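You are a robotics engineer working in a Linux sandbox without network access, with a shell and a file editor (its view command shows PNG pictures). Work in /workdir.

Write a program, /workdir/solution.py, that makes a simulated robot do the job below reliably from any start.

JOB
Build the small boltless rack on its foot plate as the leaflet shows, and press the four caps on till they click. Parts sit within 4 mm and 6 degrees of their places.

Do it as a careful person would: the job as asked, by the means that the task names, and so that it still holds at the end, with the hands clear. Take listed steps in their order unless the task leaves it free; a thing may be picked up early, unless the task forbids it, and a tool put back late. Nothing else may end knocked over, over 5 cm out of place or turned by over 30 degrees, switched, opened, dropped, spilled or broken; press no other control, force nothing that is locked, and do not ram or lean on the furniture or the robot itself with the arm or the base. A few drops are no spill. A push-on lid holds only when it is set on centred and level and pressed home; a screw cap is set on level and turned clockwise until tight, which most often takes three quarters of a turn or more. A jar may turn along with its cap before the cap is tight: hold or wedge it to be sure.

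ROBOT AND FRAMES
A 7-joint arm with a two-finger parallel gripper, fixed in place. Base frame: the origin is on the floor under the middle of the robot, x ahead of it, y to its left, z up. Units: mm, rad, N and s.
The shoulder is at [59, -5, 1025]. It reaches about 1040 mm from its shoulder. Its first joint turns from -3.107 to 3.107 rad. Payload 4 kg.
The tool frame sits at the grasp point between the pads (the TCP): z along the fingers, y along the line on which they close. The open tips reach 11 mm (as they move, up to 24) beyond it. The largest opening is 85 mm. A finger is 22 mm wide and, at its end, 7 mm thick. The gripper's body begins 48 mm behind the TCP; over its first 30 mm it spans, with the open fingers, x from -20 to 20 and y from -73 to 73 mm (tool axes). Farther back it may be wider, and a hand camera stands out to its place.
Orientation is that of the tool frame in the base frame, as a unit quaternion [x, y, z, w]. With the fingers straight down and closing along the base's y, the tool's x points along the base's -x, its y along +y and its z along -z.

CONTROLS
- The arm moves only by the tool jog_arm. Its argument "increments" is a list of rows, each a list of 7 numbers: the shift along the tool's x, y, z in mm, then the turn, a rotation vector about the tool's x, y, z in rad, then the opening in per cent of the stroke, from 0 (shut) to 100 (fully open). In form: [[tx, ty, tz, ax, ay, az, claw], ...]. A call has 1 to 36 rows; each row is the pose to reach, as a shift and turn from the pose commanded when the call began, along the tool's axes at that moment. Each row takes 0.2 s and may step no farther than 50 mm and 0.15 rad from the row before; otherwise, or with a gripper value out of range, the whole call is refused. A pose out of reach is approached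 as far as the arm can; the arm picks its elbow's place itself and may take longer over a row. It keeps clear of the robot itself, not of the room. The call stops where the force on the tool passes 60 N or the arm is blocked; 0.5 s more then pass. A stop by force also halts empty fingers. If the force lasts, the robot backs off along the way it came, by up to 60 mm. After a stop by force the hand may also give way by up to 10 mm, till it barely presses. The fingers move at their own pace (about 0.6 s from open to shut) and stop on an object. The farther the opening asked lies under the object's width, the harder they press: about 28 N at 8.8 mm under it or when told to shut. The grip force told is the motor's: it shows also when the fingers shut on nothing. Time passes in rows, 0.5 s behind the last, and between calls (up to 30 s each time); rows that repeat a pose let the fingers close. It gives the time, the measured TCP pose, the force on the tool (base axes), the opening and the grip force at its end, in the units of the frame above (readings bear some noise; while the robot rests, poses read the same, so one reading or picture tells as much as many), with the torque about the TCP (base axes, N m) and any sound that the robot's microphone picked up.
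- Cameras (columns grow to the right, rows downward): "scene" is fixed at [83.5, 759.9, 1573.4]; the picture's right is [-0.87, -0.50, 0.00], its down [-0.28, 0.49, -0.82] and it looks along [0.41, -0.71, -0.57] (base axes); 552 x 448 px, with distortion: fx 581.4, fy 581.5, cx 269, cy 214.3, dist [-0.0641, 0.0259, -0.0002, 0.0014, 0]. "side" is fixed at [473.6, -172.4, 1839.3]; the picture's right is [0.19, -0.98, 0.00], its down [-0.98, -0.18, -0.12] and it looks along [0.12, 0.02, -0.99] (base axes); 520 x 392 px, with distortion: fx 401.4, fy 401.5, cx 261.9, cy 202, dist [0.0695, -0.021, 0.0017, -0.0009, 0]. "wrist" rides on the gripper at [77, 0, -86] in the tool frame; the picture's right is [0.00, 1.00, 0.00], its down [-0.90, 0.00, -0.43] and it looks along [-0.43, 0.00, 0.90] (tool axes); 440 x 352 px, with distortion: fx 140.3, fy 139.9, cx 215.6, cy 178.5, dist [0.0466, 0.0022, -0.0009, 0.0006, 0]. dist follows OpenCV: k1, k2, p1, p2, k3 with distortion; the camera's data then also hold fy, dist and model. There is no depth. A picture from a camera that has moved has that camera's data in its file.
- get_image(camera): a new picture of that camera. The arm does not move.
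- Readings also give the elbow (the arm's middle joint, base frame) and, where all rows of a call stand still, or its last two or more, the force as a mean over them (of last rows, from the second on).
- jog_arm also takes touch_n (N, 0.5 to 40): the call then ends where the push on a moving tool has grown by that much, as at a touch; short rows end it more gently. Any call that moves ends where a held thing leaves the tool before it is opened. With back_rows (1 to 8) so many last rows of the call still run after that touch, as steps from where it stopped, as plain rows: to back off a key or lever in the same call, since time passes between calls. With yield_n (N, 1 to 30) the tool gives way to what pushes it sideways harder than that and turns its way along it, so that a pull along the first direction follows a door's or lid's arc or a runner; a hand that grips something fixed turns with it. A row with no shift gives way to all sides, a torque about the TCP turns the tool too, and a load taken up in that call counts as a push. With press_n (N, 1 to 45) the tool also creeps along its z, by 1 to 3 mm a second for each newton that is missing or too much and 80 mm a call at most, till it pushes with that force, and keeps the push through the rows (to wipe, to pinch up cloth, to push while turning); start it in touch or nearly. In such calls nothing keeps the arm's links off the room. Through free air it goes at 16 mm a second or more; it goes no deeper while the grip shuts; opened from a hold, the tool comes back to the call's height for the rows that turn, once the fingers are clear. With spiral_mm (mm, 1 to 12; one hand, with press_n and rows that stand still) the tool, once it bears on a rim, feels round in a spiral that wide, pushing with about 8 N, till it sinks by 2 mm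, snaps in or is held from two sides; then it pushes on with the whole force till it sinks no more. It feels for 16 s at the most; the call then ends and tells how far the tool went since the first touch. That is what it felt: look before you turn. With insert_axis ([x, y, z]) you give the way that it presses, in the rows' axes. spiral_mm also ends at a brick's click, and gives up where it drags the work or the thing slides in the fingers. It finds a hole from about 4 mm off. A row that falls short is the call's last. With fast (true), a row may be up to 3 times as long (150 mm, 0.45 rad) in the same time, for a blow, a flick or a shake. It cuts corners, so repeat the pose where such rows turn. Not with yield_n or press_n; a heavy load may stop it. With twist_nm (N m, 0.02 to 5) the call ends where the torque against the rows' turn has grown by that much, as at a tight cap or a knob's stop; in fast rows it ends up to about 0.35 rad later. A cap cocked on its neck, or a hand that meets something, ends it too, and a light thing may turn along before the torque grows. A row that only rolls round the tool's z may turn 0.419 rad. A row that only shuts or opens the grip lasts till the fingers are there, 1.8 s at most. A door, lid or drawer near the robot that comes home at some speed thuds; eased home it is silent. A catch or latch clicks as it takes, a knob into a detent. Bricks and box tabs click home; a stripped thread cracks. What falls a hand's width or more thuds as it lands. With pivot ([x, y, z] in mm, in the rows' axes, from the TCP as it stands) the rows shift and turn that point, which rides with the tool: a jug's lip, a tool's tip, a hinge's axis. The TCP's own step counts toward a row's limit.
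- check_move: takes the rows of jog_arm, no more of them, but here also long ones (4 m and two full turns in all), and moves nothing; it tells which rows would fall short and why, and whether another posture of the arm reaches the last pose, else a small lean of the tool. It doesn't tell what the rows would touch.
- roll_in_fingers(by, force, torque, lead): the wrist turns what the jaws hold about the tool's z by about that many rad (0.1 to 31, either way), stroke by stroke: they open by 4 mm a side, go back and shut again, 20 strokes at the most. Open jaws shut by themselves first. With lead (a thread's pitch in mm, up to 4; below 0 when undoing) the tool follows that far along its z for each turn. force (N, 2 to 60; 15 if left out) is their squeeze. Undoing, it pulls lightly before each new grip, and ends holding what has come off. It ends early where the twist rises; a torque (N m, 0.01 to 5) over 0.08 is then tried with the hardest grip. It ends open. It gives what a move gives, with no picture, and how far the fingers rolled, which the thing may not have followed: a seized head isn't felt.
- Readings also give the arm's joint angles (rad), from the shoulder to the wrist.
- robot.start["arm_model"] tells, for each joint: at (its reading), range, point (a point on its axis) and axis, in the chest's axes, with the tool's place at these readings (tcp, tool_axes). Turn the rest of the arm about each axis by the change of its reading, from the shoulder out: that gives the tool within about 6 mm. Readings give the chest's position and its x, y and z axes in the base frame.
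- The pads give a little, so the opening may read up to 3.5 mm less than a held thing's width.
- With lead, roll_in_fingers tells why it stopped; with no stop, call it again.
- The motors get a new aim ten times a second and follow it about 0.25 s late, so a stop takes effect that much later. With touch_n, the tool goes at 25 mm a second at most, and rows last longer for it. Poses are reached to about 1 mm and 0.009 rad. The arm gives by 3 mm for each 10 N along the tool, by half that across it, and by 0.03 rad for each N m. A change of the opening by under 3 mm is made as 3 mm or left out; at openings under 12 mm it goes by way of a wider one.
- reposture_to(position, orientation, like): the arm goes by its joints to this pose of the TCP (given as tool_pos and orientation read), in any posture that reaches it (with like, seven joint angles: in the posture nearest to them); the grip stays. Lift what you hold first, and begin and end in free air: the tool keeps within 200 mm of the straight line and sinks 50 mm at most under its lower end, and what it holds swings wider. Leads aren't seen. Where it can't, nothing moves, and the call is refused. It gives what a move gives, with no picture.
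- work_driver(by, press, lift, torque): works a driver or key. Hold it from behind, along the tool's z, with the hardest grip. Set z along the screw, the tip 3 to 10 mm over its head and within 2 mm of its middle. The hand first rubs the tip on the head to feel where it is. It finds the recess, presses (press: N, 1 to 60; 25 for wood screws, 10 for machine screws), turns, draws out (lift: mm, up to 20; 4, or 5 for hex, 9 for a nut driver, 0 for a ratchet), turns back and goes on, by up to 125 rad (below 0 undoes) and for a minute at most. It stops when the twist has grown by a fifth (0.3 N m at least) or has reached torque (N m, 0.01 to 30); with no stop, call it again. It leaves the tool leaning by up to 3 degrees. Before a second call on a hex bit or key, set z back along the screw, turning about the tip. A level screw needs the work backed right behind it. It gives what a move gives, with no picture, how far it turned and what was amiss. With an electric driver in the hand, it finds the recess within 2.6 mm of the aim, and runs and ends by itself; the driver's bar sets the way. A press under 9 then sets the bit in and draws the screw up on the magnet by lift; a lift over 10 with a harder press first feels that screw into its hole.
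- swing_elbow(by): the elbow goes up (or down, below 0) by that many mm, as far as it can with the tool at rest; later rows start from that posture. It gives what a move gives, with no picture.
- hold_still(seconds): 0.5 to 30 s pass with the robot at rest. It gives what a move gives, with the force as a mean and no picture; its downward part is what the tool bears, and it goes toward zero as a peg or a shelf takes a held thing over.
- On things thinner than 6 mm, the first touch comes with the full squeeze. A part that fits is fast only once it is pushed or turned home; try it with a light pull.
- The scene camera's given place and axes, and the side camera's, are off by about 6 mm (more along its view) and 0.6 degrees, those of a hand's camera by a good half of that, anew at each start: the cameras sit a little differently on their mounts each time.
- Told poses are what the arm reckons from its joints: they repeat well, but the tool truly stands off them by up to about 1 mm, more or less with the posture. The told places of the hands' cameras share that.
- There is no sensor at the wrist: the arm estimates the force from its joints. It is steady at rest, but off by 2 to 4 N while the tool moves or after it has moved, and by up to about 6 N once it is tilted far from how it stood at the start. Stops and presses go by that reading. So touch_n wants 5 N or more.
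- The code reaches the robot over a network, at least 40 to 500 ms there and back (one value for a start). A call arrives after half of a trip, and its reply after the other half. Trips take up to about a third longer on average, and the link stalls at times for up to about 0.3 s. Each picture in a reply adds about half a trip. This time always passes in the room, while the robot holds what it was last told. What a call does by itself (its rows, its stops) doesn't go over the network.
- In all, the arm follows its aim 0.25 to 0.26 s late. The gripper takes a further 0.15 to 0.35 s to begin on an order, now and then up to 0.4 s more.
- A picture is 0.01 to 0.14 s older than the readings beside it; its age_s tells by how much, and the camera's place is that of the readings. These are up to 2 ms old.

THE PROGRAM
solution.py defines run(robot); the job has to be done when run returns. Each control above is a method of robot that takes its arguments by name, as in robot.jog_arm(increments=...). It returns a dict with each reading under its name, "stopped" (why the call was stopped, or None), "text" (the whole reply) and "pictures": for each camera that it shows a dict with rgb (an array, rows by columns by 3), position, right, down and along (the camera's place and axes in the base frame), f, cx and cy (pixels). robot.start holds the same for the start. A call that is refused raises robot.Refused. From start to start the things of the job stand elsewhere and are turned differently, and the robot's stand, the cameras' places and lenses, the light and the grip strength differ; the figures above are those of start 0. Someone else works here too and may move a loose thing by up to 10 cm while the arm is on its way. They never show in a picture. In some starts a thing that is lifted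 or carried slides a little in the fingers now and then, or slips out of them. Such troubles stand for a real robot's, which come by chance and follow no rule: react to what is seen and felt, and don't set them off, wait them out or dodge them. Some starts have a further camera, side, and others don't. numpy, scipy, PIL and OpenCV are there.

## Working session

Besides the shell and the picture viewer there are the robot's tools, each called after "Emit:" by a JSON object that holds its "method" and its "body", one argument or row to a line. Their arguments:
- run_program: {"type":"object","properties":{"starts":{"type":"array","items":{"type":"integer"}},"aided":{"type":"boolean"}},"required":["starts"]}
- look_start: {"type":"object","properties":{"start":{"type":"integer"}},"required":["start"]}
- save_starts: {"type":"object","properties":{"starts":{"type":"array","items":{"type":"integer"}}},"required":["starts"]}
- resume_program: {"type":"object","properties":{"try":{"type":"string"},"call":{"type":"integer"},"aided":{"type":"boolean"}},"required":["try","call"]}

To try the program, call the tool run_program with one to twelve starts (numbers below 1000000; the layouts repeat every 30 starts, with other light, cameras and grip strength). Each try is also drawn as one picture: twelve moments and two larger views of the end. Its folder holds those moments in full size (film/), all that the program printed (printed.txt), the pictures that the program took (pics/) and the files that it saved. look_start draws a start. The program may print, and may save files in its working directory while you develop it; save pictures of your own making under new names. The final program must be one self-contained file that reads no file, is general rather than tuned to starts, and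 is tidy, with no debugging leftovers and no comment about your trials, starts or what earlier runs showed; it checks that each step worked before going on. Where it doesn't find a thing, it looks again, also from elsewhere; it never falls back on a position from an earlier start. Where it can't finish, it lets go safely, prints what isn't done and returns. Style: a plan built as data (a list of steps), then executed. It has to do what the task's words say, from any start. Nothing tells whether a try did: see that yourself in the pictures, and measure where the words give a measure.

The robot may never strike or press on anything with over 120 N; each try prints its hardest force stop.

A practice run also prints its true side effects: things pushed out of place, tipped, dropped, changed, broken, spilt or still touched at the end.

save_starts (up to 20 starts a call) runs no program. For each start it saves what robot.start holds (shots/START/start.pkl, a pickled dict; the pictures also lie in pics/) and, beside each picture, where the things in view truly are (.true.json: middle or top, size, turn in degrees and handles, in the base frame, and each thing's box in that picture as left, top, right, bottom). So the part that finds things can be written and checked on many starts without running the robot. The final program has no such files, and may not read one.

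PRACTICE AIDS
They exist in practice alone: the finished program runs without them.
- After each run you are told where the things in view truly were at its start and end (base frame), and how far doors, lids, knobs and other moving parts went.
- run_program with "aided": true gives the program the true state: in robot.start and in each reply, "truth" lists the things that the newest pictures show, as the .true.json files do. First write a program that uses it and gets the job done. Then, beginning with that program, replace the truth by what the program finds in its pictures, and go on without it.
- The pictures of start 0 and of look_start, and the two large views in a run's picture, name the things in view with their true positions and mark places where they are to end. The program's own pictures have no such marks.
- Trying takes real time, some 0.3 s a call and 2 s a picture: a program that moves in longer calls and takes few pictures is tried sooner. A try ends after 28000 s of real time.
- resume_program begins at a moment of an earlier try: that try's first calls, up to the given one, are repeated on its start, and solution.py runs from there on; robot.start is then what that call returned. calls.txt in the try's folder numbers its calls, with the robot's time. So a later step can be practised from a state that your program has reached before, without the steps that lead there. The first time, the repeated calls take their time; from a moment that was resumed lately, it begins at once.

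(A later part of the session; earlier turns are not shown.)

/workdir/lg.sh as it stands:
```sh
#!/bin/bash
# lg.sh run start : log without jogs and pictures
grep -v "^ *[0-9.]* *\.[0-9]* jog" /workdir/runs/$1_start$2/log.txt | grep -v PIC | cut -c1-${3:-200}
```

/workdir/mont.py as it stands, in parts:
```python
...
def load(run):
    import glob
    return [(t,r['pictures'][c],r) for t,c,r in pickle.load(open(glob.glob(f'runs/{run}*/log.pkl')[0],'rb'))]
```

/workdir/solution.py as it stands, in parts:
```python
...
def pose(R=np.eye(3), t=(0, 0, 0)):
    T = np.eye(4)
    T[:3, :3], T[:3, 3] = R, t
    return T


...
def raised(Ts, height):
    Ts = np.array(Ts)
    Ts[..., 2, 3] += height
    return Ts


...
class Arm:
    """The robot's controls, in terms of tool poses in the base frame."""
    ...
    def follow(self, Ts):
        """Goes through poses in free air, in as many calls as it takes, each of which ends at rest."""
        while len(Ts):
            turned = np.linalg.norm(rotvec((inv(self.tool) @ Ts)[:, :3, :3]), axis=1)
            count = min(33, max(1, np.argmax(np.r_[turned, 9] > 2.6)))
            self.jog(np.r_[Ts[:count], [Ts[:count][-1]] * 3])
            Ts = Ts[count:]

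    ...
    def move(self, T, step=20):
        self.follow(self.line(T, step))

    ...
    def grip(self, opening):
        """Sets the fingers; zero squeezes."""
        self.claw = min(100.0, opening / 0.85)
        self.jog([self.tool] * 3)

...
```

```bash
cd /workdir; for s in 15; do ./lg.sh 013 $s 210 | grep -E "SURVEY|TROUBLE|SCRAMBLE|TAKE|PUT|END|Error" | head -64; done; tail -3 runs/013_start15/log.txt | cut -c1-200
```

```text
  92.3 SURVEY cpu 26 cam [-2.7  -0.38  0.83] [-0.23 -0.33 -0.06] foot[655,-141,761] leaf[1035,-85,837] post[724,129,760] deck[705,-455,758] beam[524,-446,752] beam[474,-325,752] post[667,219,820] post[509,-80,8
  92.3  TAKE [ 524. -446.  752.] contact [ 0.  0. 12.] close 1 lean 34/56 roll 0.00 open 34.0 stopover [680. 412. 849.]
 165.3  TAKE [680. 400. 849.] contact [60.  0. 12.] close 2 lean 22/22 roll 0.00 open 46.0 stopover [586. 410. 849.]
 206.4  TAKE [580. 400. 849.] contact [-30.   0.  12.] close 1 lean 0/0 roll 0.00 open 34.0 stopover [530. 306. 849.]
 227.3 TROUBLE the hand met something on its way down to the beam
 312.7 SURVEY cpu 2 cam [-2.7  -0.38  0.83] [-0.23 -0.33 -0.06] foot[655,-142,761] leaf[1035,-86,837] post[724,129,760] deck[705,-455,758] beam[578,399,849]t89 beam[474,-326,752] post[667,219,820] post[509,-80,
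 312.7  TAKE [ 474. -326.  752.] contact [ 0.  0. 12.] close 1 lean 34/56 roll 0.00 open 34.0 stopover [ 514. -390.  849.]
 363.4  TAKE [ 520. -380.  849.] contact [ 0.  0. 12.] close 1 lean 45/45 roll 0.00 open 34.0 final
 406.3  TAKE [553.  59. 748.] contact [0.  0.  8.5] close 0 lean 34/56 roll 0.00 open 49.0 stopover [524. 293. 754.]
 461.9  TAKE [520. 300. 754.] contact [0.  0.  8.5] close 0 lean 45/45 roll 0.00 open 49.0 final
 489.8 TROUBLE the part fell out of the fingers
 607.3 SURVEY cpu 9 cam [-2.7  -0.38  0.83] [-0.23 -0.33 -0.06] foot[655,-142,761] leaf[1035,-86,837] post[724,129,760] deck[705,-455,758] beam[578,400,849]t89 beam[562,-703,752]t179 post[667,219,820] post[509,
 607.3  TAKE [548. 139. 748.] contact [0.  0.  8.5] close 1 lean 0/0 roll 0.00 open 49.0 stopover [ 520. -380.  740.]
 637.7 TROUBLE the part fell out of the fingers
 803.3 SURVEY cpu 18 cam [-2.7  -0.38  0.83] [-0.23 -0.33 -0.06] foot[655,-142,761] leaf[1035,-86,837] post[724,129,760] deck[705,-455,758] beam[578,400,849]t89 beam[562,-703,752]t179 post[667,219,820] post[509
 803.3  TAKE [822. -20. 748.] contact [0.  0.  8.5] close 0 lean 23/23 roll 0.00 open 49.0 stopover [ 520. -380.  740.]
 856.4  TAKE [ 520. -380.  748.] contact [0.  0.  8.5] close 1 lean 0/0 roll 0.00 open 49.0 stopover [ 500. -480.  740.]
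 886.2  TAKE [ 500. -480.  748.] contact [0.  0.  8.5] close 0 lean 45/45 roll 0.00 open 49.0 final
 941.6 SCRAMBLED
1144.4 SURVEY cpu 35 cam [-2.75 -0.43  0.92] [-0.2  -0.33 -0.05] foot[655,-142,761] leaf[1035,-85,837] post[724,129,760] deck[706,-455,758] beam[562,-703,752] beam[578,400,849]t90 post[667,219,820] post[805,-13
1144.4 PUT post (-1, -1)
1158.6  TAKE [610.  67. 820.] contact [  0.   0. 136.] close 0 lean 11/11 roll 0.00 open 42.0 final
1182.1 TROUBLE the part fell out of the fingers
1359.1 SURVEY cpu 23 cam [-2.75 -0.43  0.92] [-0.2  -0.33 -0.05] foot[655,-142,761] leaf[1035,-85,837] post[724,129,760] deck[705,-454,758] beam[561,-701,752] beam[580,397,849]t90 post[667,219,820] post[805,-13
1359.1 PUT post (-1, -1)
1359.1  TAKE [676. -86. 832.] contact [  0.   0. 136.] close 0 lean 11/11 roll 0.00 open 42.0 final
1408.5 PUT post (1, -1)
1408.5  TAKE [509. -81. 820.] contact [  0.   0. 136.] close 0 lean 0/0 roll 0.00 open 42.0 final
1446.6 PUT post (-1, 1)
1446.6  TAKE [667. 219. 820.] contact [  0.   0. 136.] close 0 lean 0/0 roll 0.00 open 42.0 final
1466.0 TROUBLE the part fell out of the fingers
1639.3 SURVEY cpu 23 cam [-2.75 -0.43  0.92] [-0.2  -0.33 -0.05] foot[655,-142,761] leaf[1035,-86,837] post[724,129,760] deck[705,-455,758] beam[562,-701,752] beam[580,398,849]t89 post[805,-134,820] post[731,-3
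1639.3 PUT post (-1, 1)
1639.3  TAKE [ 805. -134.  820.] contact [  0.   0. 136.] close 0 lean 23/22 roll 0.00 open 42.0 final
1694.6 PUT post (1, 1)
1694.6  TAKE [ 700. -122.  768.] contact [ 0.  0. 20.] close 1 lean 30/56 roll 0.00 open 42.0 stopover [520. 300. 740.]
1738.9  TAKE [520. 300. 820.] contact [  0.   0. 136.] close 0 lean 0/0 roll 0.00 open 42.0 final
1785.2 PUT beam (0, -1)
1785.2  TAKE [580. 398. 849.] contact [ 0.  0. 12.] close 1 lean 56/34 roll 0.00 open 34.0 final
1816.4 TROUBLE the fingers did not close on the beam
1979.7 SURVEY cpu 17 cam [-2.75 -0.43  0.92] [-0.2  -0.33 -0.05] foot[655,-141,761] leaf[1035,-85,837] post[724,129,760] deck[705,-455,758] beam[562,-702,752] beam[578,395,849]t89 post[579,-254,832] post[731,-3
1979.7 PUT beam (0, -1)
1979.7  TAKE [578. 395. 849.] contact [ 0.  0. 12.] close 1 lean 56/34 roll 0.00 open 34.0 final
2021.4 TROUBLE the fingers did not close on the beam
2198.2 SURVEY cpu 20 cam [-2.75 -0.43  0.92] [-0.2  -0.33 -0.05] foot[655,-142,761] leaf[1035,-85,837] post[724,129,760] deck[705,-454,758] beam[561,-701,752] post[579,-254,832] post[731,-31,832] cap[521,101,75
2198.2 PUT beam (0, -1)
2198.2  TAKE [ 561. -701.  752.] contact [ 0.  0. 12.] close 1 lean 34/34 roll 0.00 open 34.0 final
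2340.3 TROUBLE the beam would not go in
2531.8 SURVEY cpu 17 cam [-2.75 -0.43  0.92] [-0.2  -0.33 -0.05] foot[655,-142,761] leaf[1035,-85,837] post[724,129,760] deck[705,-455,758] beam[562,-701,752] post[579,-253,832] post[731,-30,832] cap[521,101,75
2531.8 PUT beam (0, -1)
2531.8  TAKE [ 562. -701.  752.] contact [ 0.  0. 12.] close 1 lean 34/34 roll 0.00 open 34.0 final
2672.9 TROUBLE the beam would not go in
2865.2 SURVEY cpu 18 cam [-2.75 -0.43  0.92] [-0.2  -0.33 -0.05] foot[655,-141,761] leaf[1035,-85,837] post[724,129,760] deck[705,-454,758] beam[562,-701,752] post[579,-252,832] post[731,-30,832] cap[521,102,75
2865.2 PUT beam (0, -1)
2865.2  TAKE [ 562. -701.  752.] contact [ 0.  0. 12.] close 1 lean 34/34 roll 0.00 open 34.0 final
3004.5 TROUBLE the beam would not go in
3029.7 END
3027.3    .1056 jog 3  [551.4, -685.8, 777.4] F [-2.0, -2.2, -3.1] w 19.2 q3 -0.7 mean force: [-1.51, -2.03, -1.35]
3029.7    .1057 jog 8  [551.4, -685.8, 822.8] F [-1.3, -1.9, -3.2] w 19.2 q3 -0.8 mean force: [-1.39, -1.86, -3.13]
3029.7 END
```

```bash
cd /workdir; awk '$1>460 && $1<491 || $1>606 && $1<640 || $1>1158 && $1<1183 || $1>1446 && $1<1467' runs/013_start15/log.txt | grep -v SURVEY | cut -c1-190
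```

```text
 461.9    .144 jog 8  [509.8, 317.4, 814.5] F [-0.4, -2.1, -4.4] w 34.4 q3 1.4 mean force: [-0.51, -1.98, -4.26]
 461.9  TAKE [520. 300. 754.] contact [0.  0.  8.5] close 0 lean 45/45 roll 0.00 open 49.0 final
 464.3    .145 jog 3  [509.8, 317.3, 814.4] F [-0.5, -1.9, -4.3] w 49.2 q3 1.4 mean force: [-0.49, -1.97, -4.38]
 471.1    .146 jog 30  [529.9, 283.1, 818.0] F [1.6, 3.4, -0.4] w 49.2 q3 0.6 mean force: [1.45, 2.76, -0.29]
 471.1   PIC 41
 471.1   confirm cap [0.1, 0.4, -0.0] [0.0, -0.0, -0.0] [ 0.85  0.89 61.13  0.09] -
 474.3    .148 jog 10 {'touch_n': 10} [528.8, 284.2, 771.9] F [-2.4, 2.4, 2.0] w 49.2 q3 0.6 
 474.3   feel False left [-0.8, 0.4, -0.6] [0.1, -0.1, -0.2]
 476.1    .149 jog 3  [529.0, 284.3, 772.4] F [-2.4, 2.4, 2.0] w 26.8 q3 0.6 mean force: [-2.36, 2.42, 1.99]
 478.2    .150 jog 7  [529.0, 284.4, 802.3] F [-0.3, 1.8, 0.2] w 26.8 q3 0.6 mean force: [-0.16, 1.9, 0.22]
 486.7    .151 jog 36  [639.5, 300.4, 889.8] F [-0.8, -0.4, -2.4] w 26.8 q3 0.9 mean force: [-0.53, 0.04, -1.86]
 489.8    .152 jog 27  [779.5, 303.1, 902.8] F [-1.4, -0.2, 2.2] w 0.0 q3 0.7 heard: thud | stopped in row 13: the held thing left the tool; the commanded pose is now the measured one
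 489.8 TROUBLE the part fell out of the fingers
 489.8 RECOVER cap 0.0
 607.3    .191 jog 14  [741.3, 135.3, 823.9] F [-0.7, -0.5, -1.0] w 85.2 q3 0.4 mean force: [-0.73, -0.61, -0.94]
 607.3   PIC 58
 607.3  TAKE [548. 139. 748.] contact [0.  0.  8.5] close 1 lean 0/0 roll 0.00 open 49.0 stopover [ 520. -380.  740.]
 611.4    .193 jog 3  [741.3, 135.2, 823.9] F [0.3, -0.7, -1.0] w 49.2 q3 0.4 mean force: [0.15, -0.67, -0.93]
 617.1    .194 jog 24  [548.1, 140.2, 812.6] F [-1.5, 0.5, 0.2] w 49.2 q3 0.3 mean force: [-1.49, 0.58, 0.16]
 617.1   PIC 59
 617.1   confirm cap [-0.1, -0.5, 0.0] [0.0, -0.0, -0.1] [ 0.99  0.99 51.4   0.01] -
 619.1    .196 jog 4  [548.2, 138.6, 812.3] F [-1.3, 1.4, -0.7] w 49.2 q3 0.3 mean force: [-1.23, 1.27, -0.55]
 621.9    .197 jog 10 {'touch_n': 10} [547.9, 138.3, 766.3] F [-1.1, -0.4, -0.1] w 49.2 q3 0.3 
 621.9   feel False left [-0.1, -0.5, -0.6] [-0.3, 0.4, 0.2]
 623.8    .198 jog 3  [548.0, 138.5, 766.7] F [-1.2, -0.4, 0.0] w 26.8 q3 0.3 mean force: [-1.15, -0.43, -0.05]
 626.0    .199 jog 7  [547.4, 138.8, 796.6] F [-1.1, -0.2, -1.8] w 26.8 q3 0.3 mean force: [-1.17, -0.33, -1.76]
 634.7    .200 jog 36  [599.3, -123.8, 896.3] F [0.1, 1.5, -0.1] w 26.8 q3 0.7 mean force: [-0.09, 0.92, 0.43]
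 637.7    .201 jog 29  [551.5, -319.3, 840.2] F [-0.9, 0.4, 0.5] w 0.0 q3 0.9 stopped in row 12: the held thing left the tool; the commanded pose is now the measured one
 637.7 TROUBLE the part fell out of the fingers
 637.7 RECOVER cap 0.0
1158.6    .370 rep 0  [419.2, -347.9, 1060.1] F [0.3, -1.2, 0.1] w 85.2 q3 0.0 
1158.6  TAKE [610.  67. 820.] contact [  0.   0. 136.] close 0 lean 11/11 roll 0.00 open 42.0 final
1161.3    .371 jog 3  [419.3, -348.1, 1059.8] F [0.2, -1.2, 0.1] w 41.6 q3 0.0 mean force: [0.26, -1.22, 0.13]
1167.3    .372 jog 26  [606.5, 67.2, 948.5] F [-0.3, -0.7, -1.8] w 41.6 q3 -0.4 mean force: [-0.43, -0.6, -1.39]
1167.3   PIC 122
1167.3   confirm post [0.3, 0.6, -0.0] [0.0, 0.0, -0.6] [  0.68   0.89 104.41   0.06] -
1169.3    .374 jog 4  [608.5, 67.3, 950.0] F [-1.3, -1.5, -0.4] w 41.6 q3 -0.4 mean force: [-1.34, -1.5, -0.53]
1170.9    .375 jog 4  [608.9, 66.5, 949.9] F [1.2, -1.2, 0.6] w 41.6 q3 -0.4 mean force: [1.1, -1.24, 0.57]
1174.5    .376 jog 14 {'touch_n': 10} [608.2, 67.9, 884.1] F [-1.0, 0.2, -0.7] w 41.6 q3 -0.3 
1174.5   feel False left [-0.5, 0.9, 0.0] [0.1, -0.0, 0.0]
1176.3    .377 jog 3  [608.4, 67.5, 883.6] F [-1.0, 0.7, -0.3] w 20.0 q3 -0.3 mean force: [-1.13, 0.7, -0.26]
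1178.5    .378 jog 7  [608.3, 67.5, 914.4] F [-1.7, 0.0, -2.6] w 20.0 q3 -0.4 mean force: [-1.73, 0.04, -2.54]
1182.1    .379 jog 29  [689.3, -150.3, 959.2] F [-0.1, 0.0, -1.0] w 0.0 q3 -0.2 stopped in row 16: the held thing left the tool; the commanded pose is now the measured one
1182.1 TROUBLE the part fell out of the fingers
1182.1 RECOVER post 0.0
1446.6    .470 jog 19  [686.7, 84.0, 901.8] F [0.8, -1.8, -0.6] w 27.2 q3 -0.3 mean force: [0.75, -1.61, -0.99]
1446.6   PIC 157
1446.6   rack foot [-0.2, 0.1] q0.86/280 ; post [0.1, 0.0] q0.75/222
1446.6   INSPECT post mis 0.3 -
1446.6 PUT post (-1, 1)
1446.6  TAKE [667. 219. 820.] contact [  0.   0. 136.] close 0 lean 0/0 roll 0.00 open 42.0 final
1449.0    .472 jog 3  [686.7, 84.0, 901.8] F [0.8, -1.8, -0.7] w 42.0 q3 -0.3 mean force: [0.85, -1.81, -0.66]
1453.8    .473 jog 20  [667.0, 219.1, 949.4] F [-0.9, 0.6, -2.7] w 42.0 q3 -0.4 mean force: [-0.92, 0.07, -2.42]
1453.8   PIC 158
1453.8   confirm post [-0.0, 0.1, 0.0] [-0.0, -0.0, -0.2] [  0.68   0.87 141.01   0.07] -
1457.7    .475 jog 14 {'touch_n': 10} [666.3, 219.3, 883.8] F [-1.8, -0.1, 2.7] w 42.0 q3 -0.4 
1457.7   feel False left [-0.6, 0.2, -0.5] [0.0, 0.4, 0.2]
1459.5    .476 jog 3  [666.3, 219.3, 884.3] F [-0.8, -0.5, 1.8] w 20.0 q3 -0.4 mean force: [-1.03, -0.5, 1.75]
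1461.7    .477 jog 7  [666.4, 219.0, 914.2] F [-1.9, 1.0, -3.6] w 20.0 q3 -0.4 mean force: [-2.04, 0.88, -3.29]
1466.0    .478 jog 35  [650.6, -106.7, 960.1] F [-0.2, -0.8, -3.2] w 0.0 q3 -0.3 stopped in row 19: the held thing left the tool; the commanded pose is now the measured one
1466.0 TROUBLE the part fell out of the fingers
1466.0 RECOVER post 0.0
```

```bash
cd /workdir; cat src/e_plan.py
```

```text
# ---------------------------------------------------------------- grips and paths

UPPER_ARM, FOREARM, HAND_LENGTH = 420.8, 314.4, 309.5
CAMERA_PLACE = np.array([77.0, 0, -86])
FACING_OUT = np.diag([1.0, -1, -1])
MAX_LEAN = 1.17
METRIC = np.array([600, 1, 1, 250, 250, 200])

Grips = namedtuple('Grips', 'G width contact cost')
Move = namedtuple('Move', 'part G width contact roll opening rise goal final')


@functools.cache
def hand_points(opening):
    """Points on the hand at an opening, and the room that each should keep."""
    fingers = finger_boxes(opening)
    groups = [(skin(fingers[:4], 7.5), 0), (skin(fingers[4:], 14), 2),
              (skin(body_boxes(opening) + CAMERA_BOXES, 18), 4)]
    return np.concatenate([p for p, _ in groups]), np.concatenate([np.full(len(p), r) for p, r in groups])


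def each(Ts, points):
    """The points in each of a stack of frames."""
    return np.einsum('nij,pj->npi', Ts[:, :3, :3], points) + Ts[:, None, :3, 3]


def raised(Ts, height):
    Ts = np.array(Ts)
    Ts[..., 2, 3] += height
    return Ts


@functools.cache
def grips(shape):
    """All the tool poses, in a shape's frame, in which the pads can hold it."""
    places = {
        POST: [(axis, 20, (0, 0, z)) for axis in (0, 1) for z in (148, 136, 80, 50, 20)] + [(1, 20, (0, 0, 115))],
        BEAM: [(axis, width, (x, 0, 12)) for axis, width in ((1, 12), (2, 24)) for x in (0, -30, 30, -60, 60, -88, 88)],
        DECK: [(0, 3, (x, y, 24)) for x in (0, -85.3, 85.3) for y in (0, -20, 20, -38, 38)],
        CAP: [(axis, width, (0, 0, 8.5)) for axis, width in ((0, 27), (1, 27), (2, 17))]}[shape]
    depths = {POST: (-3, 2, 8, 16), BEAM: (-5, 0, 4, 9), DECK: (0, 5, 10), CAP: (-6, -3, 0, 3, 5.5)}[shape]
    solid, body = Boxes([(np.eye(4), shape.solid)]), Boxes([(np.eye(4), shape.boxes if shape is DECK else shape.solid)])
    pad = np.array([(x, 0, -z) for x in centred(-11, 11, 2.2) for z in centred(0, 37, 2.2)])
    rows = []
    for (axis, width, contact), sign, depth in itertools.product(places, (1, -1), depths):
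        closing, first = sign * np.eye(3)[axis], np.eye(3)[(axis + 1) % 3]
        tip = tip_reach(width)
        along = np.array([turn(closing, angle) @ first for angle in np.arange(32) * np.pi / 16])
        G = np.array([pose(np.c_[np.cross(closing, z), closing, z], contact - z * (tip - depth)) for z in along])
        free = solid.distance(each(G, hand_points(width + 2)[0]), 5).min(1) > 0.5
        area = (body.distance(each(G, pad + tip * Z), 1) < 0).sum(1) * 2.2 ** 2
        rows += [(g, width, contact, 200 / a) for g, a in zip(G[free], area[free]) if a > 110]
    return Grips(*(np.array(column, float) for column in zip(*rows)))


def resting_poses(shape):
    """The ways in which a shape can be set down on the table to be gripped anew, each with a cost."""
    upright, over = [(np.eye(3), 0)], [(turn(X, np.pi), 1)]
    sideways, on_end = ([(turn(axis, sign * np.pi / 2), 1) for sign in (-1, 1)] for axis in (X, Y))
    lies = {POST: upright + sideways + [(turn(Y, sign * (np.pi / 2 - 0.08)), 1.5) for sign in (-1, 1)],
            BEAM: upright + sideways + over + on_end,
            DECK: upright,
            CAP: upright + sideways + over + on_end}[shape]
    poses = []
    for (R, cost), yaw in itertools.product(lies, np.arange(12) * np.pi / 6):
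        T = pose(turn(Z, yaw) @ R) @ shift(-shape.middle)
        poses.append((raised(T, TABLE - apply(T, shape.corners)[:, 2].min()), cost))
    return poses


class Planner:
    """Chooses grips and paths that the arm can reach and that keep clear of the parts."""

    def __init__(self, shoulder, parts):
        self.shoulder, self.parts = shoulder, parts

    def posture(self, Ts):
        """Joint angles with the elbow up, the distance of the wrist, and the places of elbow and wrist."""
        wrist = Ts[:, :3, 3] - HAND_LENGTH * Ts[:, :3, 2]
        w = wrist - self.shoulder
        span = np.linalg.norm(w, axis=1)
        q1 = np.arctan2(w[:, 1], w[:, 0])
        q4 = np.arccos(np.clip((span ** 2 - UPPER_ARM ** 2 - FOREARM ** 2) / (2 * UPPER_ARM * FOREARM), -1, 1))
        q2 = np.arccos(w[:, 2] / span) - np.arctan2(FOREARM * np.sin(q4), UPPER_ARM + FOREARM * np.cos(q4))
        zero = np.zeros_like(q1)
        out, left = np.c_[np.cos(q1), np.sin(q1), zero], np.c_[-np.sin(q1), np.cos(q1), zero]
        forearm = out * np.sin(q2 + q4)[:, None] + Z * np.cos(q2 + q4)[:, None]
        M = np.stack([np.cross(left, forearm), left, forearm], 1) @ Ts[:, :3, :3] * (-1, -1, 1)
        q = np.c_[q1, q2, zero, q4, -np.arctan2(M[:, 1, 2], M[:, 0, 2]), np.arccos(np.clip(M[:, 2, 2], -1, 1)),
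                  -np.arctan2(M[:, 2, 1], -M[:, 2, 0])]
        return q, span, wrist - FOREARM * forearm, wrist

    def strain(self, Ts):
        """How awkward tool poses are for the arm; infinite where it cannot safely take them."""
        q, span, _, _ = self.posture(Ts)
        q = np.c_[q[:, :4], np.abs(q[:, 4:])]
        lean = np.arccos(np.clip(-Ts[:, 2, 2], -1, 1))
        cost = (2 * ramp(span, 680, 728) ** 2 + ramp(q[:, 1], 0.3, 0.1) + ramp(q[:, 5], 0.7, 0.3)
                + ramp(q[:, 5], 1.7, 1.95) + 0.1 * q[:, 6] + ramp(q[:, 6], 2.1, 2.8) + ramp(q[:, 4], 1.0, 2.0))
        able = ((span < 728) & (q[:, 1] > 0.02) & (q[:, 3] < 2.4) & (q[:, 4] < 2.0) & (q[:, 5] > 0.28)
                & (q[:, 5] < 1.95) & (q[:, 6] < 2.8) & (lean < MAX_LEAN))
        return np.where(able, cost + 0.8 * lean ** 2, np.inf)

    def room(self, *left_out):
        return Boxes([(p.T, p.shape.solid) for p in self.parts if p not in left_out])

    def clearance(self, Ts, opening, room, load=None):
        """Least distance of hand, arm and load (points in the tool frame) from the room and the table."""
        points, keep = hand_points(round(opening))
        if load is not None:
            points, keep = np.r_[points, load], np.r_[keep, np.zeros(len(load))]
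        points = each(Ts, points)
        hand = (np.minimum(room.distance(points, 30), points[..., 2] - TABLE + 0.5) - keep).min(1)
        _, _, elbow, wrist = self.posture(Ts)
        links = np.concatenate([each(Ts, -np.outer(spaced(190, HAND_LENGTH, 30), Z)), np.stack(
            [wrist + (elbow - wrist) * share for share in np.linspace(0.1, 0.7, 7)], 1)], 1)
        return np.minimum(hand, np.minimum(room.distance(links, 90), links[..., 2] - TABLE).min(1) - 60)

    def polar(self, point):
        p = point - self.shoulder
        return math.atan2(p[1], p[0]), math.hypot(*p[:2])

    def coordinates(self, T):
        """Bearing, radius, height, two angles of lean and the roll of a tool pose."""
        bearing, radius = self.polar(T[:3, 3])
        R = turn(Z, -bearing) @ T[:3, :3]
        lean = aligning(-Z, R[:, 2])
        upright = lean.T @ R
        return np.r_[bearing, radius, T[2, 3], rotvec(lean)[:2], math.atan2(upright[1, 0], upright[0, 0])]

    def poses(self, coordinates):
        bearing, radius, height, lean_x, lean_y, roll = np.atleast_2d(coordinates).T
        R = (Rotation.from_rotvec(np.outer(bearing, Z)) * Rotation.from_rotvec(np.c_[lean_x, lean_y, 0 * roll])
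             * Rotation.from_rotvec(np.outer(roll, Z)))
        Ts = np.tile(np.eye(4), (len(roll), 1, 1))
        Ts[:, :3, :3] = R.as_matrix() @ FACING_OUT
        Ts[:, :3, 3] = np.c_[self.shoulder[:2] + radius[:, None] * np.c_[np.cos(bearing), np.sin(bearing)], height]
        return Ts

    def route(self, start, goal, opening, room, load=None):
        """Corners (as coordinates) of a short free path between two tool poses, or None.

        The room to spare must grow with the way from either end, least of all on the way straight up.
        """
        a, b = self.coordinates(start), self.coordinates(goal)
        at_a, at_b = self.clearance(np.array([start, goal]), opening, room, load)

        def length(p, q):
            return np.linalg.norm((q - p) * METRIC, axis=-1)

        def allowed(path):
            Ts = self.poses(path)
            good = np.isfinite(self.strain(Ts)) | (np.minimum(length(path, a), length(path, b)) < 30)
            from_a, from_b = (np.linalg.norm((path - end) * METRIC * (1, 1, 0.08, 1, 1, 1), axis=1) for end in (a, b))
            need = np.minimum(18, np.minimum(at_a + 0.15 * from_a, at_b + 0.15 * from_b)) - 1
            good[good] = self.clearance(Ts[good], opening, room, load) > need[good]
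            return good

        def free(p, q):
            path = np.linspace(p, q, math.ceil(length(p, q) / 14) + 1)
            Ts = self.poses(path)
            smooth = np.abs(np.diff(self.posture(Ts)[0][:, 6])).max(initial=0) < 1
            return smooth and allowed(path[::4]).all() and allowed(path).all()

        def vias(end):
            options = np.array([[end[0], end[1] - pull, end[2] + rise, *turned]
                                for rise in (30, 70, 120, 180, 240, 310) for pull in (0, 60, 140, 240)
                                for turned in (end[3:], (0, -0.4, end[5] / 2), (0, -0.8, end[5] / 2))])
            return np.r_[[end], options[allowed(options)]]

        outs, ins = vias(a), vias(b)
        out_free = functools.cache(lambda i: i == 0 or free(a, outs[i]))
        in_free = functools.cache(lambda j: j == 0 or free(ins[j], b))
        cost = length(outs, a)[:, None] + length(outs[:, None], ins[None]) + length(ins, b)[None]
        cost += 0.5 * (outs[:, None, 2] + ins[None, :, 2])
        tries = 0
        for i, j in zip(*np.unravel_index(np.argsort(cost, None), cost.shape)):
            if out_free(i) and in_free(j):
                if free(outs[i], ins[j]):
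                    return [a] + [outs[i]] * int(i > 0) + [ins[j]] * int(j > 0) + [b]
                tries += 1
                if tries > 700:
                    break
        return None

    def viewpoints(self, point, height, opening):
        """Free tool poses from which the camera sees a point aslant, from its right and from its left."""
        bearing, radius = self.polar(point)
        for side in (-1, 1):
            options = np.array([(bearing + side * 120 / radius, radius - back, point[2] + height + more, 0, -lean, 0)
                                for more in (0, 30, 60, 100, 140, 190)
                                for back, lean in ((0, -0.2), (40, 0), (80, 0), (110, 0.3), (150, 0.6))])
            Ts = self.poses(options)
            cost = self.strain(Ts) + options[:, 2] / 60
            cost[self.clearance(Ts, opening, self.room()) < 22] = np.inf
            if np.isfinite(cost.min()):
                yield Ts[cost.argmin()]

    def pressing_pose(self, cap):
        """The tool pose in which the tips of the shut fingers bear on the middle of a cap."""
        top = apply(cap.T, CAP.high * Z)
        Ts = self.poses([(self.polar(top)[0], 0, 0, 0, -lean, roll)
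                         for lean in (0, 0.1, 0.2, 0.3, 0.4, 0.6) for roll in (0, -1.5, 1.5)])
        corners = each(Ts, [(x, y, tip_reach(0)) for x in (-11, 11) for y in (-7.5, 7.5)])
        lowest = corners[..., 2] < corners[..., 2].min(1, keepdims=True) + 0.5
        Ts[:, :3, 3] += top - (corners * lowest[..., None]).sum(1) / lowest.sum(1, keepdims=True)
        cost = self.strain(raised(Ts, 15)) + self.strain(raised(Ts, -15)) + 1.5 * np.abs(Ts[:, :2, 2]).sum(1)
        cost[self.clearance(raised(Ts, 3), 0, self.room(cap)) < 2] = np.inf
        return Ts[cost.argmin()] if np.isfinite(cost.min()) else None

    @staticmethod
    def rise(shape, T, tool):
        """How far the open hand must go up from its grip to be well clear of the part."""
        return max(45.0, apply(T, shape.corners)[:, 2].max() - tool[2, 3] + 50)

    def approachable(self, part, T, tool, width, slacks, least_rise=0.0):
        """The widest opening with which the hand can come down on a part at pose T, or None."""
        rise = max(least_rise, self.rise(part.shape, T, tool))
        column = np.array([raised(tool, h) for h in spaced(0, rise, 12)])
        if not np.isfinite(self.strain(column)).all():
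            return None
        room = self.room(part)
        if self.clearance(column[:1], width, room)[0] < 1.5:
            return None
        itself = Boxes([(T, part.shape.solid)])
        for slack in slacks:
            opening = max(13, width + 2 * slack)
            if self.clearance(column, opening, room).min() > 1.5 and \
                    itself.distance(each(column[2:], hand_points(round(opening))[0]), 5).min() > 1:
                return opening
        return None

    def liftable(self, part):
        """Whether nothing lies on a part."""
        room, points = self.room(part), apply(part.T, part.shape.points)
        return all(room.distance(points + h * Z, 5).min() > -3 for h in (8, 16, 24, 32))

    def holding_cost(self, shape, T, g):
        """Cost of each grip for a part at pose T: the arm's strain and the leverage of the weight."""
        lever = np.linalg.norm(((g.contact - shape.middle) @ T[:3, :3].T)[:, :2], axis=1)
        return self.strain(T @ g.G) + lever / 70

    def pick_costs(self, part):
        """Cost of each grip, and its best roll: a hand that is rolled a little reaches farther."""
        g = grips(part.shape)
        costs, rolls = [], []
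        for angle in (0, -0.08, 0.08, -0.16, 0.16):
            R = Rotation.from_rotvec(g.G[:, :3, 0] * angle).as_matrix()
            roll = np.tile(np.eye(4), (len(R), 1, 1))
            roll[:, :3, :3], roll[:, :3, 3] = R, g.contact - np.einsum('nij,nj->ni', R, g.contact)
            rolled = g._replace(G=roll @ g.G)
            above = self.strain(raised(part.T @ rolled.G, 50))
            costs.append(self.holding_cost(part.shape, part.T, rolled) + 0.3 * above + 3 * (angle != 0) + 15 * abs(angle))
            rolls.append(roll)
        best = np.argmin(costs, 0)
        return np.min(costs, 0) + g.cost, np.array(rolls)[best, np.arange(len(best))]

    def place_costs(self, shape, goal, hover):
        """Cost of each grip at a goal; the camera should see the foot and the slots of a post."""
        g = grips(shape)
        cost = self.holding_cost(shape, goal, g) + 0.3 * self.strain(raised(goal @ g.G, hover))
        if shape is POST:
            offset = (g.G[:, :3, :3] @ CAMERA_PLACE + g.G[:, :3, 3])[:, :2]
            cost += 2 * ramp((offset * unit(g.G[:, :2, 0])).sum(1), 70, 10) + np.abs(g.contact[:, 2] - 134) / 25
            cost += 0.8 * np.abs(g.G[:, 1, 1])
        return cost

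    def options(self, part, goals, hover, final):
        """Yields (cost, move) for ways to bring a part to one of the goals, each given as (pose, cost)."""
        g = grips(part.shape)
        pick, rolls = self.pick_costs(part)
        costs = np.array([pick + extra + (self.place_costs(part.shape, goal, hover) if final else
                                          self.holding_cost(part.shape, goal, g)) for goal, extra in goals])
        opening = functools.cache(lambda k: self.approachable(
            part, part.T, part.T @ rolls[k] @ g.G[k], g.width[k], (11, 7, 4, 2.5)))
        order = np.unravel_index(np.argsort(costs, None)[:np.isfinite(costs).sum()], costs.shape)
        for i, k in itertools.islice(((i, k) for i, k in zip(*order) if opening(k)), 1000):
            goal = goals[i][0]
            if self.approachable(part, goal, goal @ g.G[k], g.width[k], (3.5,), hover):
                tool = part.T @ rolls[k] @ g.G[k]
                yield costs[i, k], Move(part, g.G[k], g.width[k], g.contact[k], rolls[k], opening(k),
                                        self.rise(part.shape, part.T, tool), goal, final)

    def connected(self, options, hover):
        """The first of the options whose part can also be carried from where it is to its goal."""
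        for cost, move in itertools.islice(options, 12):
            part = move.part
            start, end = raised(part.T @ move.roll @ move.G, 30), raised(move.goal @ move.G, hover)
            if self.route(start, end, move.width, self.room(part), apply(inv(move.G), part.shape.points)):
                return cost, move
        return np.inf, None

    def free_spots(self, part, table, count=5):
        """Places on the table with most room round them, well within reach."""
        inland = ndimage.distance_transform_edt(table)[::5, ::5] * CELL
        xy = FLOOR_PLAN[::5, ::5]
        radius = np.linalg.norm(xy - self.shoulder[:2], axis=2)
        room = self.room(part)
        space = np.min([room.distance(at_height(xy, TABLE + z), 170) for z in (10, 60)], 0)
        size = np.linalg.norm(part.shape.high[:2])
        score = np.minimum(np.minimum(space, 1.5 * inland - 30), 130 + size) - 0.25 * np.abs(radius - 540)
        score -= 0.04 * np.linalg.norm(xy - part.centre[:2], axis=2)
        spots = []
        for _ in range(count):
            spots.append(xy[np.unravel_index(score.argmax(), score.shape)])
            score[np.linalg.norm(xy - spots[-1], axis=2) < 90] = -np.inf
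        return spots

    def free_rests(self, part, table):
        """Poses in which a part can rest on the table clear of the others, each with a cost."""
        room = self.room(part)
        rests = [(shift((*spot, 0)) @ T, cost)
                 for spot in self.free_spots(part, table) for T, cost in resting_poses(part.shape)]
        return [(T, cost) for T, cost in rests if room.distance(apply(T, part.shape.points)).min() > 25]

    def refuges(self, part, in_hand, width, table):
        """Yields the poses in which the held part can be set down, the handiest first."""
        rests = self.free_rests(part, table)
        costs = [self.strain(T[None] @ inv(in_hand))[0] + cost + gap(T, part.T)[1] for T, cost in rests]
        for k in np.argsort(costs):
            T = rests[k][0]
            if np.isfinite(costs[k]) and self.approachable(part, T, T @ inv(in_hand), width, (3.5,), 20):
                yield T

    def stopovers(self, part, goals, hover, table):
        """Resting poses on the table, each with the cost of going on from there to a goal."""
        shape, g = part.shape, grips(part.shape)
        tips = np.array([(x, 0, 24) for x in (-11, 11)])
        onward = np.min([self.place_costs(shape, goal, hover) + extra for goal, extra in goals], 0) + g.cost
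        stops = self.free_rests(part, table)
        if not stops:
            return []
        hold = np.array([np.where(each(T @ g.G, tips)[..., 2].min(1) > TABLE + 1, self.holding_cost(shape, T, g), np.inf)
                         + cost / 2 for T, cost in stops])
        rest = (hold + onward).min(1)
        rest = np.minimum(rest, (hold + (hold + rest[:, None]).min(0) + g.cost).min(1) + 5)
        return [(T, cost + more) for (T, cost), more in zip(stops, rest) if np.isfinite(more)]

    def choose(self, parts, goals, hover, table):
        """The best next move to bring one of the parts to a goal, by way of the table if need be."""
        parts = [p for p in parts if self.liftable(p)] or parts
        best = min((self.connected(self.options(p, goals, hover, True), hover) for p in parts),
                   key=lambda option: option[0], default=(np.inf, None))
        for part in parts if best[0] > 8 else ():
            stops = self.stopovers(part, goals, hover, table)
            cost, move = self.connected(self.options(part, stops, 20, False), 20) if stops else (np.inf, None)
            best = min(best, (cost + 2, move), key=lambda option: option[0])
        return best[1]
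```

```bash
cd /workdir; grep SURVEY runs/013_start15/log.txt | sed -e 's/cam.*foot/foot/' -e 's/leaf[^ ]* //' | cut -c1-420; ls runs/013_start15 | grep -v "^s[0-9]" | head -30; cat runs/013_start15/printed.txt | cut -c1-200
```

```text
  92.3 SURVEY cpu 26 foot[655,-141,761] post[724,129,760] deck[705,-455,758] beam[524,-446,752] beam[474,-325,752] post[667,219,820] post[509,-80,820] post[610,67,820] post[805,-134,820] cap[553,59,748] cap[548,139,748] cap[821,-20,748] cap[573,191,748]
 312.7 SURVEY cpu 2 foot[655,-142,761] post[724,129,760] deck[705,-455,758] beam[578,399,849]t89 beam[474,-326,752] post[667,219,820] post[509,-80,820] post[610,67,820] post[805,-134,820] cap[553,59,748] cap[548,140,748] cap[821,-20,748] cap[574,191,748]
 607.3 SURVEY cpu 9 foot[655,-142,761] post[724,129,760] deck[705,-455,758] beam[578,400,849]t89 beam[562,-703,752]t179 post[667,219,820] post[509,-81,820] post[610,67,820] post[805,-134,820] cap[548,139,748] cap[821,-20,748] cap[574,191,748] cap[834,32,754]t90
 803.3 SURVEY cpu 18 foot[655,-142,761] post[724,129,760] deck[705,-455,758] beam[578,400,849]t89 beam[562,-703,752]t179 post[667,219,820] post[509,-81,820] post[610,67,820] post[805,-134,820] cap[822,-20,748] cap[574,191,748] cap[834,32,754]t90
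1144.4 SURVEY cpu 35 foot[655,-142,761] post[724,129,760] deck[706,-455,758] beam[562,-703,752] beam[578,400,849]t90 post[667,219,820] post[805,-134,820] post[509,-80,820] post[610,67,820] cap[522,101,753]t90 cap[834,31,753]t90 cap[574,191,748]
1359.1 SURVEY cpu 23 foot[655,-142,761] post[724,129,760] deck[705,-454,758] beam[561,-701,752] beam[580,397,849]t90 post[667,219,820] post[805,-134,820] post[509,-81,820] cap[521,101,753]t90 cap[834,32,753]t90 cap[574,191,748] post[676,-86,832]
1639.3 SURVEY cpu 23 foot[655,-142,761] post[724,129,760] deck[705,-455,758] beam[562,-701,752] beam[580,398,849]t89 post[805,-134,820] post[731,-31,832] cap[521,101,753]t90 cap[834,32,753]t90 cap[574,191,748] post[698,-269,832] post[700,-122,768]t85
1979.7 SURVEY cpu 17 foot[655,-141,761] post[724,129,760] deck[705,-455,758] beam[562,-702,752] beam[578,395,849]t89 post[579,-254,832] post[731,-31,832] cap[521,101,753]t90 cap[834,32,753]t90 cap[574,191,748] post[698,-269,832] post[612,-15,832]
2198.2 SURVEY cpu 20 foot[655,-142,761] post[724,129,760] deck[705,-454,758] beam[561,-701,752] post[579,-254,832] post[731,-31,832] cap[521,101,753]t90 cap[834,32,753]t90 cap[574,191,748] post[698,-269,832] post[612,-15,832] beam[577,398,849]t90
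2531.8 SURVEY cpu 17 foot[655,-142,761] post[724,129,760] deck[705,-455,758] beam[562,-701,752] post[579,-253,832] post[731,-30,832] cap[521,101,753]t90 cap[834,32,753]t90 cap[574,191,748] post[698,-269,832] post[612,-15,832] beam[578,399,849]t90
2865.2 SURVEY cpu 18 foot[655,-141,761] post[724,129,760] deck[705,-454,758] beam[562,-701,752] post[579,-252,832] post[731,-30,832] cap[521,102,753]t90 cap[834,32,753]t90 cap[573,192,748] post[698,-267,832] post[612,-14,832] beam[577,399,849]t89
calls.txt
end.pkl
film
film.png
log.txt
pics
printed.txt
solution.py
survey015.pkl
survey035.pkl
survey059.pkl
survey085.pkl
survey122.pkl
survey150.pkl
survey186.pkl
survey222.pkl
survey250.pkl
survey283.pkl
survey316.pkl
stand post 1: the part fell out of the fingers
stand post 3: the part fell out of the fingers
hook in beam 1: the fingers did not close on the beam
hook in beam 1: the fingers did not close on the beam
hook in beam 1: the beam would not go in
hook in beam 1: the beam would not go in
hook in beam 1: the beam would not go in
Not done: hook in beam 1, hook in beam 2, lay the deck on, set cap 1 on, press cap 1 home, set cap 2 on, press cap 2 home, set cap 3 on, press cap 3 home, set cap 4 on, press cap 4 home
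```

```bash
cd /workdir; sed -n '197,203p' runs/013_start15/calls.txt | cut -c1-300; cat src/f_arm.py; grep -l "fell out" runs/0*/log.txt 2>/dev/null; grep -h -B1 "TROUBLE.*fell out" runs/01[0-2]*/log.txt | cut -c1-170
```

```text
197 621.9 s jog_arm
198 623.8 s jog_arm
199 626.0 s jog_arm
200 634.7 s jog_arm
201 637.7 s jog_arm
202 640.3 s jog_arm
203 647.1 s jog_arm
# ---------------------------------------------------------------- the arm


class Trouble(Exception):
    """Something did not go as expected; the scene needs a new look."""


class Arm:
    """The robot's controls, in terms of tool poses in the base frame."""

    def __init__(self, robot):
        self.robot, self.claw, self.clicked = robot, 100.0, False
        self.note(robot.start)
        joints = np.array(robot.start['arm_model']['point']) + robot.start['chest position']
        self.shoulder = np.r_[joints[0, :2], joints[1, 2]]

    def note(self, reply):
        self.tool = pose(Rotation.from_quat(reply['orientation']).as_matrix(), reply['tool_pos'])
        self.opening, self.joints = reply['width'], np.array(reply['joint angles'])
        self.clicked |= any(line.startswith('heard') and ('snap' in line or 'click' in line)
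                            for line in reply['text'].splitlines())

    def jog(self, Ts, **options):
        """One call through the poses. Returns the reply, whose 'stopped' tells of a touch."""
        steps = inv(self.tool) @ np.array(Ts)
        rows = np.c_[steps[:, :3, 3], rotvec(steps[:, :3, :3]), np.full(len(steps), self.claw)]
        try:
            reply = self.robot.jog_arm(increments=rows.tolist(), **options)
        except self.robot.Refused as refusal:
            raise Trouble(f'a move was refused: {refusal}') from None
        self.note(reply)
        if 'left the tool' in (reply['stopped'] or ''):
            raise Trouble('the part fell out of the fingers')
        if 'out of reach' in reply['text']:
            raise Trouble('a pose was out of reach')
        if reply['stopped'] and not options:
            raise Trouble(f'the arm was stopped: {reply["stopped"]}')
        return reply

    def follow(self, Ts):
        """Goes through poses in free air, in as many calls as it takes, each of which ends at rest."""
        while len(Ts):
            turned = np.linalg.norm(rotvec((inv(self.tool) @ Ts)[:, :3, :3]), axis=1)
            count = min(33, max(1, np.argmax(np.r_[turned, 9] > 2.6)))
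            self.jog(np.r_[Ts[:count], [Ts[:count][-1]] * 3])
            Ts = Ts[count:]

    def line(self, T, step):
        distance, angle = gap(self.tool, T)
        count = max(1, math.ceil(max(distance / step, angle / min(0.1, step / 100))))
        twist = rotvec(self.tool[:3, :3].T @ T[:3, :3])
        return np.array([pose(self.tool[:3, :3] @ turn(twist, s), (1 - s) * self.tool[:3, 3] + s * T[:3, 3])
                         for s in np.arange(1, count + 1) / count])

    def move(self, T, step=20):
        self.follow(self.line(T, step))

    def reach(self, T):
        """Moves to a near pose unless the tool is as near to it as the arm can get it."""
        for _ in range(2):
            distance, angle = gap(self.tool, T)
            if distance > 1.2 or angle > 0.01:
                self.move(T, 10)

    def feel(self, T, force=7, step=2.5):
        """Moves straight to a pose unless something is touched first; tells whether it was."""
        while True:
            path = self.line(T, step)
            if self.jog(path[:36], touch_n=force)['stopped']:
                return True
            if len(path) <= 36:
                return False

    def bear_down(self, force):
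        """Presses straight down with a force for two seconds."""
        self.jog([self.tool] * 10, press_n=force, insert_axis=(-self.tool[2, :3]).tolist())

    def grip(self, opening):
        """Sets the fingers; zero squeezes."""
        self.claw = min(100.0, opening / 0.85)
        self.jog([self.tool] * 3)

    def reposture(self, T, joints):
        """Goes to a pose by the joints, into the posture nearest to the given one."""
        try:
            self.note(self.robot.reposture_to(position=T[:3, 3].tolist(), like=joints.tolist(),
                                              orientation=Rotation.from_matrix(T[:3, :3]).as_quat().tolist()))
        except self.robot.Refused:
            return False
        return True

    def picture(self):
        return self.robot.get_image(camera='wrist')['pictures']['wrist'], self.tool, self.opening


runs/010_start11/log.txt
runs/011_start13/log.txt
runs/012_start17/log.txt
runs/012_start28/log.txt
runs/013_start15/log.txt
 332.5    .143 jog 20  [628.7, -481.1, 965.9] F [-0.3, 0.5, -0.5] w 0.0 q3 0.2 heard: thud | stopped in row 6: the held thing left the tool; the commanded pose is now the
 332.5 TROUBLE the part fell out of the fingers
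--
 437.9    .154 jog 7  [535.9, -421.6, 797.3] F [0.7, 0.7, -1.7] w 0.0 q3 0.5 mean force: [0.49, 0.81, -1.91] | stopped in row 6: the held thing left the tool; the command
 437.9 TROUBLE the part fell out of the fingers
--
1325.8    .455 jog 36  [680.1, -75.1, 946.2] F [0.5, 0.5, 1.2] w 0.0 q3 -0.2 heard: thud | stopped in row 22: the held thing left the tool; the commanded pose is now the 
1325.8 TROUBLE the part fell out of the fingers
--
 494.0    .172 jog 36  [663.2, 22.2, 966.4] F [-1.4, -1.0, -0.7] w 0.0 q3 0.4 stopped in row 10: the held thing left the tool; the commanded pose is now the measured one
 494.0 TROUBLE the part fell out of the fingers
--
 595.3    .212 jog 7  [772.4, -9.7, 808.7] F [-1.2, -0.5, -1.5] w 0.0 q3 0.6 mean force: [-1.13, -0.78, -1.17] | stopped in row 7: the held thing left the tool; the comma
 595.3 TROUBLE the part fell out of the fingers
```

```bash
cd /workdir; cat build.sh; cat > exp_drop.py <<'EOF'

def run(robot):
    import json
    P=json.load(open('/workdir/exp.json'))
    arm=Arm(robot)
    arm.grip(P['grip'])
    print('width',arm.opening, robot.hold_still(seconds=.5)['grip_force'] if P.get('gf') else '')
    try:
        arm.move(raised(arm.tool,30),8)
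        R=arm.tool[:3,:3]
        for p,n in P['path']:
            a=arm.tool[:3,3]; s=np.linspace(0,1,n+1)[1:]; s=s-0.7*np.sin(2*np.pi*s)/(2*np.pi)
            arm.follow(np.array([pose(R,a+(np.array(p)-a)*k) for k in s]))
        print('no drop')
    except Trouble as e: print(e,arm.tool[:3,3])
    for k in range(4):
        r=robot.get_image(camera='scene')
        print(r.get('time'),[(np.round(x['centre']).tolist(),x['tilt']) for x in r.get('truth',[]) if x['name']=='post cap'])
EOF
cat src/*.py exp_drop.py > solution.py; echo '{"grip":0,"path":[[[599,-124,896],33],[[520,-380,790],26]]}' > exp.json; grep -n "exp.json" solution.py | head -2
```

```text
#!/bin/bash
cd /workdir
if [ "$1" = final ]; then cat src/*.py > solution.py; else cat src/*.py debug_tail.py $1 > solution.py; fi
python -c "import solution" && echo built
1745:    P=json.load(open('/workdir/exp.json'))
```

Emit:
{"method": "resume_program", "body": {
  "try": "013_start15",
  "call": 197,
  "aided": true
}}

```text
start 15: the program ran to its end; ended at 642 s after 8 calls; force stops 0; side effects: rk cap1 is still touched; picture: runs/014_start15/film.png
truly, at the start (base frame, mm): rack foot plate middle [655.0, -141.0, 761.0], turned -98.0 degrees; rack post middle [609.0, 68.0, 820.0], turned 117.0 degrees; rack post middle [805.0, -133.0, 820.0], turned -82.0 degrees; rack post middle [666.0, 220.0, 820.0], turned -37.0 degrees; rack post middle [509.0, -80.0, 820.0], turned 98.0 degrees; rack beam middle [474.0, -325.0, 752.0], turned -88.0 degrees; rack beam middle [524.0, -446.0, 752.0], turned -91.0 degrees; rack deck middle [706.0, -454.0, 758.0], turned -129.0 degrees; post cap middle [552.0, 60.0, 748.0], turned 36.0 degrees; post cap middle [547.0, 140.0, 748.0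], turned -55.0 degrees; post cap middle [821.0, -19.0, 748.0], turned -111.0 degrees; post cap middle [572.0, 192.0, 748.0], turned 11.0 degrees; post holder middle [723.0, 130.0, 760.0], turned -90.0 degrees
truly, at the end (base frame, mm): 
width 26.8 
no drop
None []
None []
None []
None []
```

View /workdir/runs/014_start15/film.png

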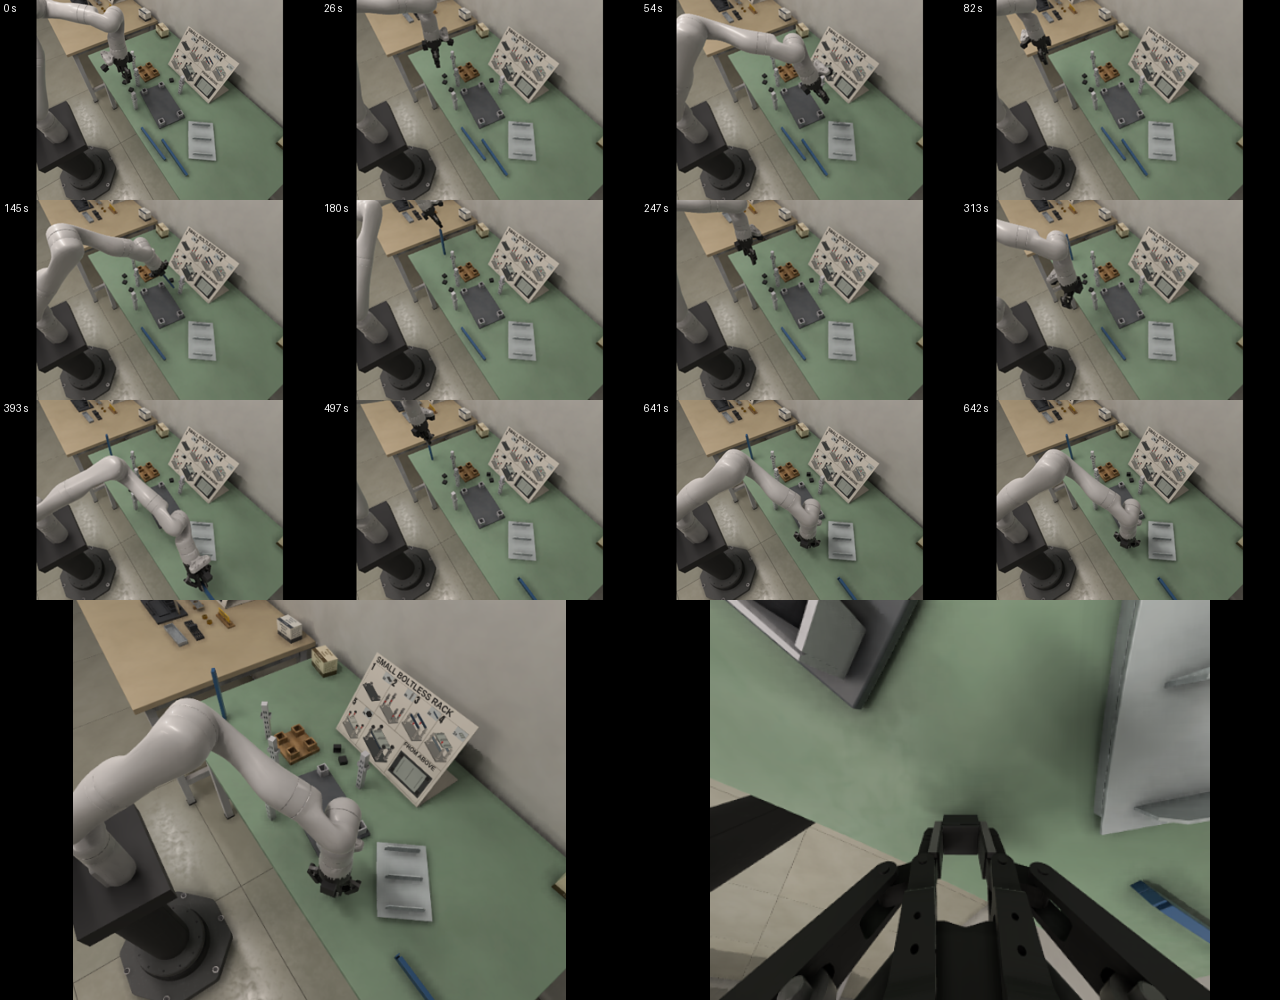

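```bash
cd /workdir; ls runs/014_start15 runs/014_start15/pics | head -30; grep -c " T\[" runs/013_start15/log.txt runs/013_start10/log.txt runs/013_start7/log.txt; cat runs/014_start15/calls.txt | tail -9
```

```text
runs/014_start15:
calls.txt
film
film.png
pics
printed.txt
solution.py

runs/014_start15/pics:
245_scene.json
245_scene.png
246_scene.json
246_scene.png
247_scene.json
247_scene.png
248_scene.json
248_scene.png
runs/013_start15/log.txt:32
runs/013_start10/log.txt:66
runs/013_start7/log.txt:90
197 621.9 s jog_arm
198 623.8 s jog_arm
199 626.0 s jog_arm
200 634.0 s jog_arm
201 640.6 s jog_arm
202 640.8 s get_image
203 641.2 s get_image
204 641.6 s get_image
205 642.0 s get_image
```

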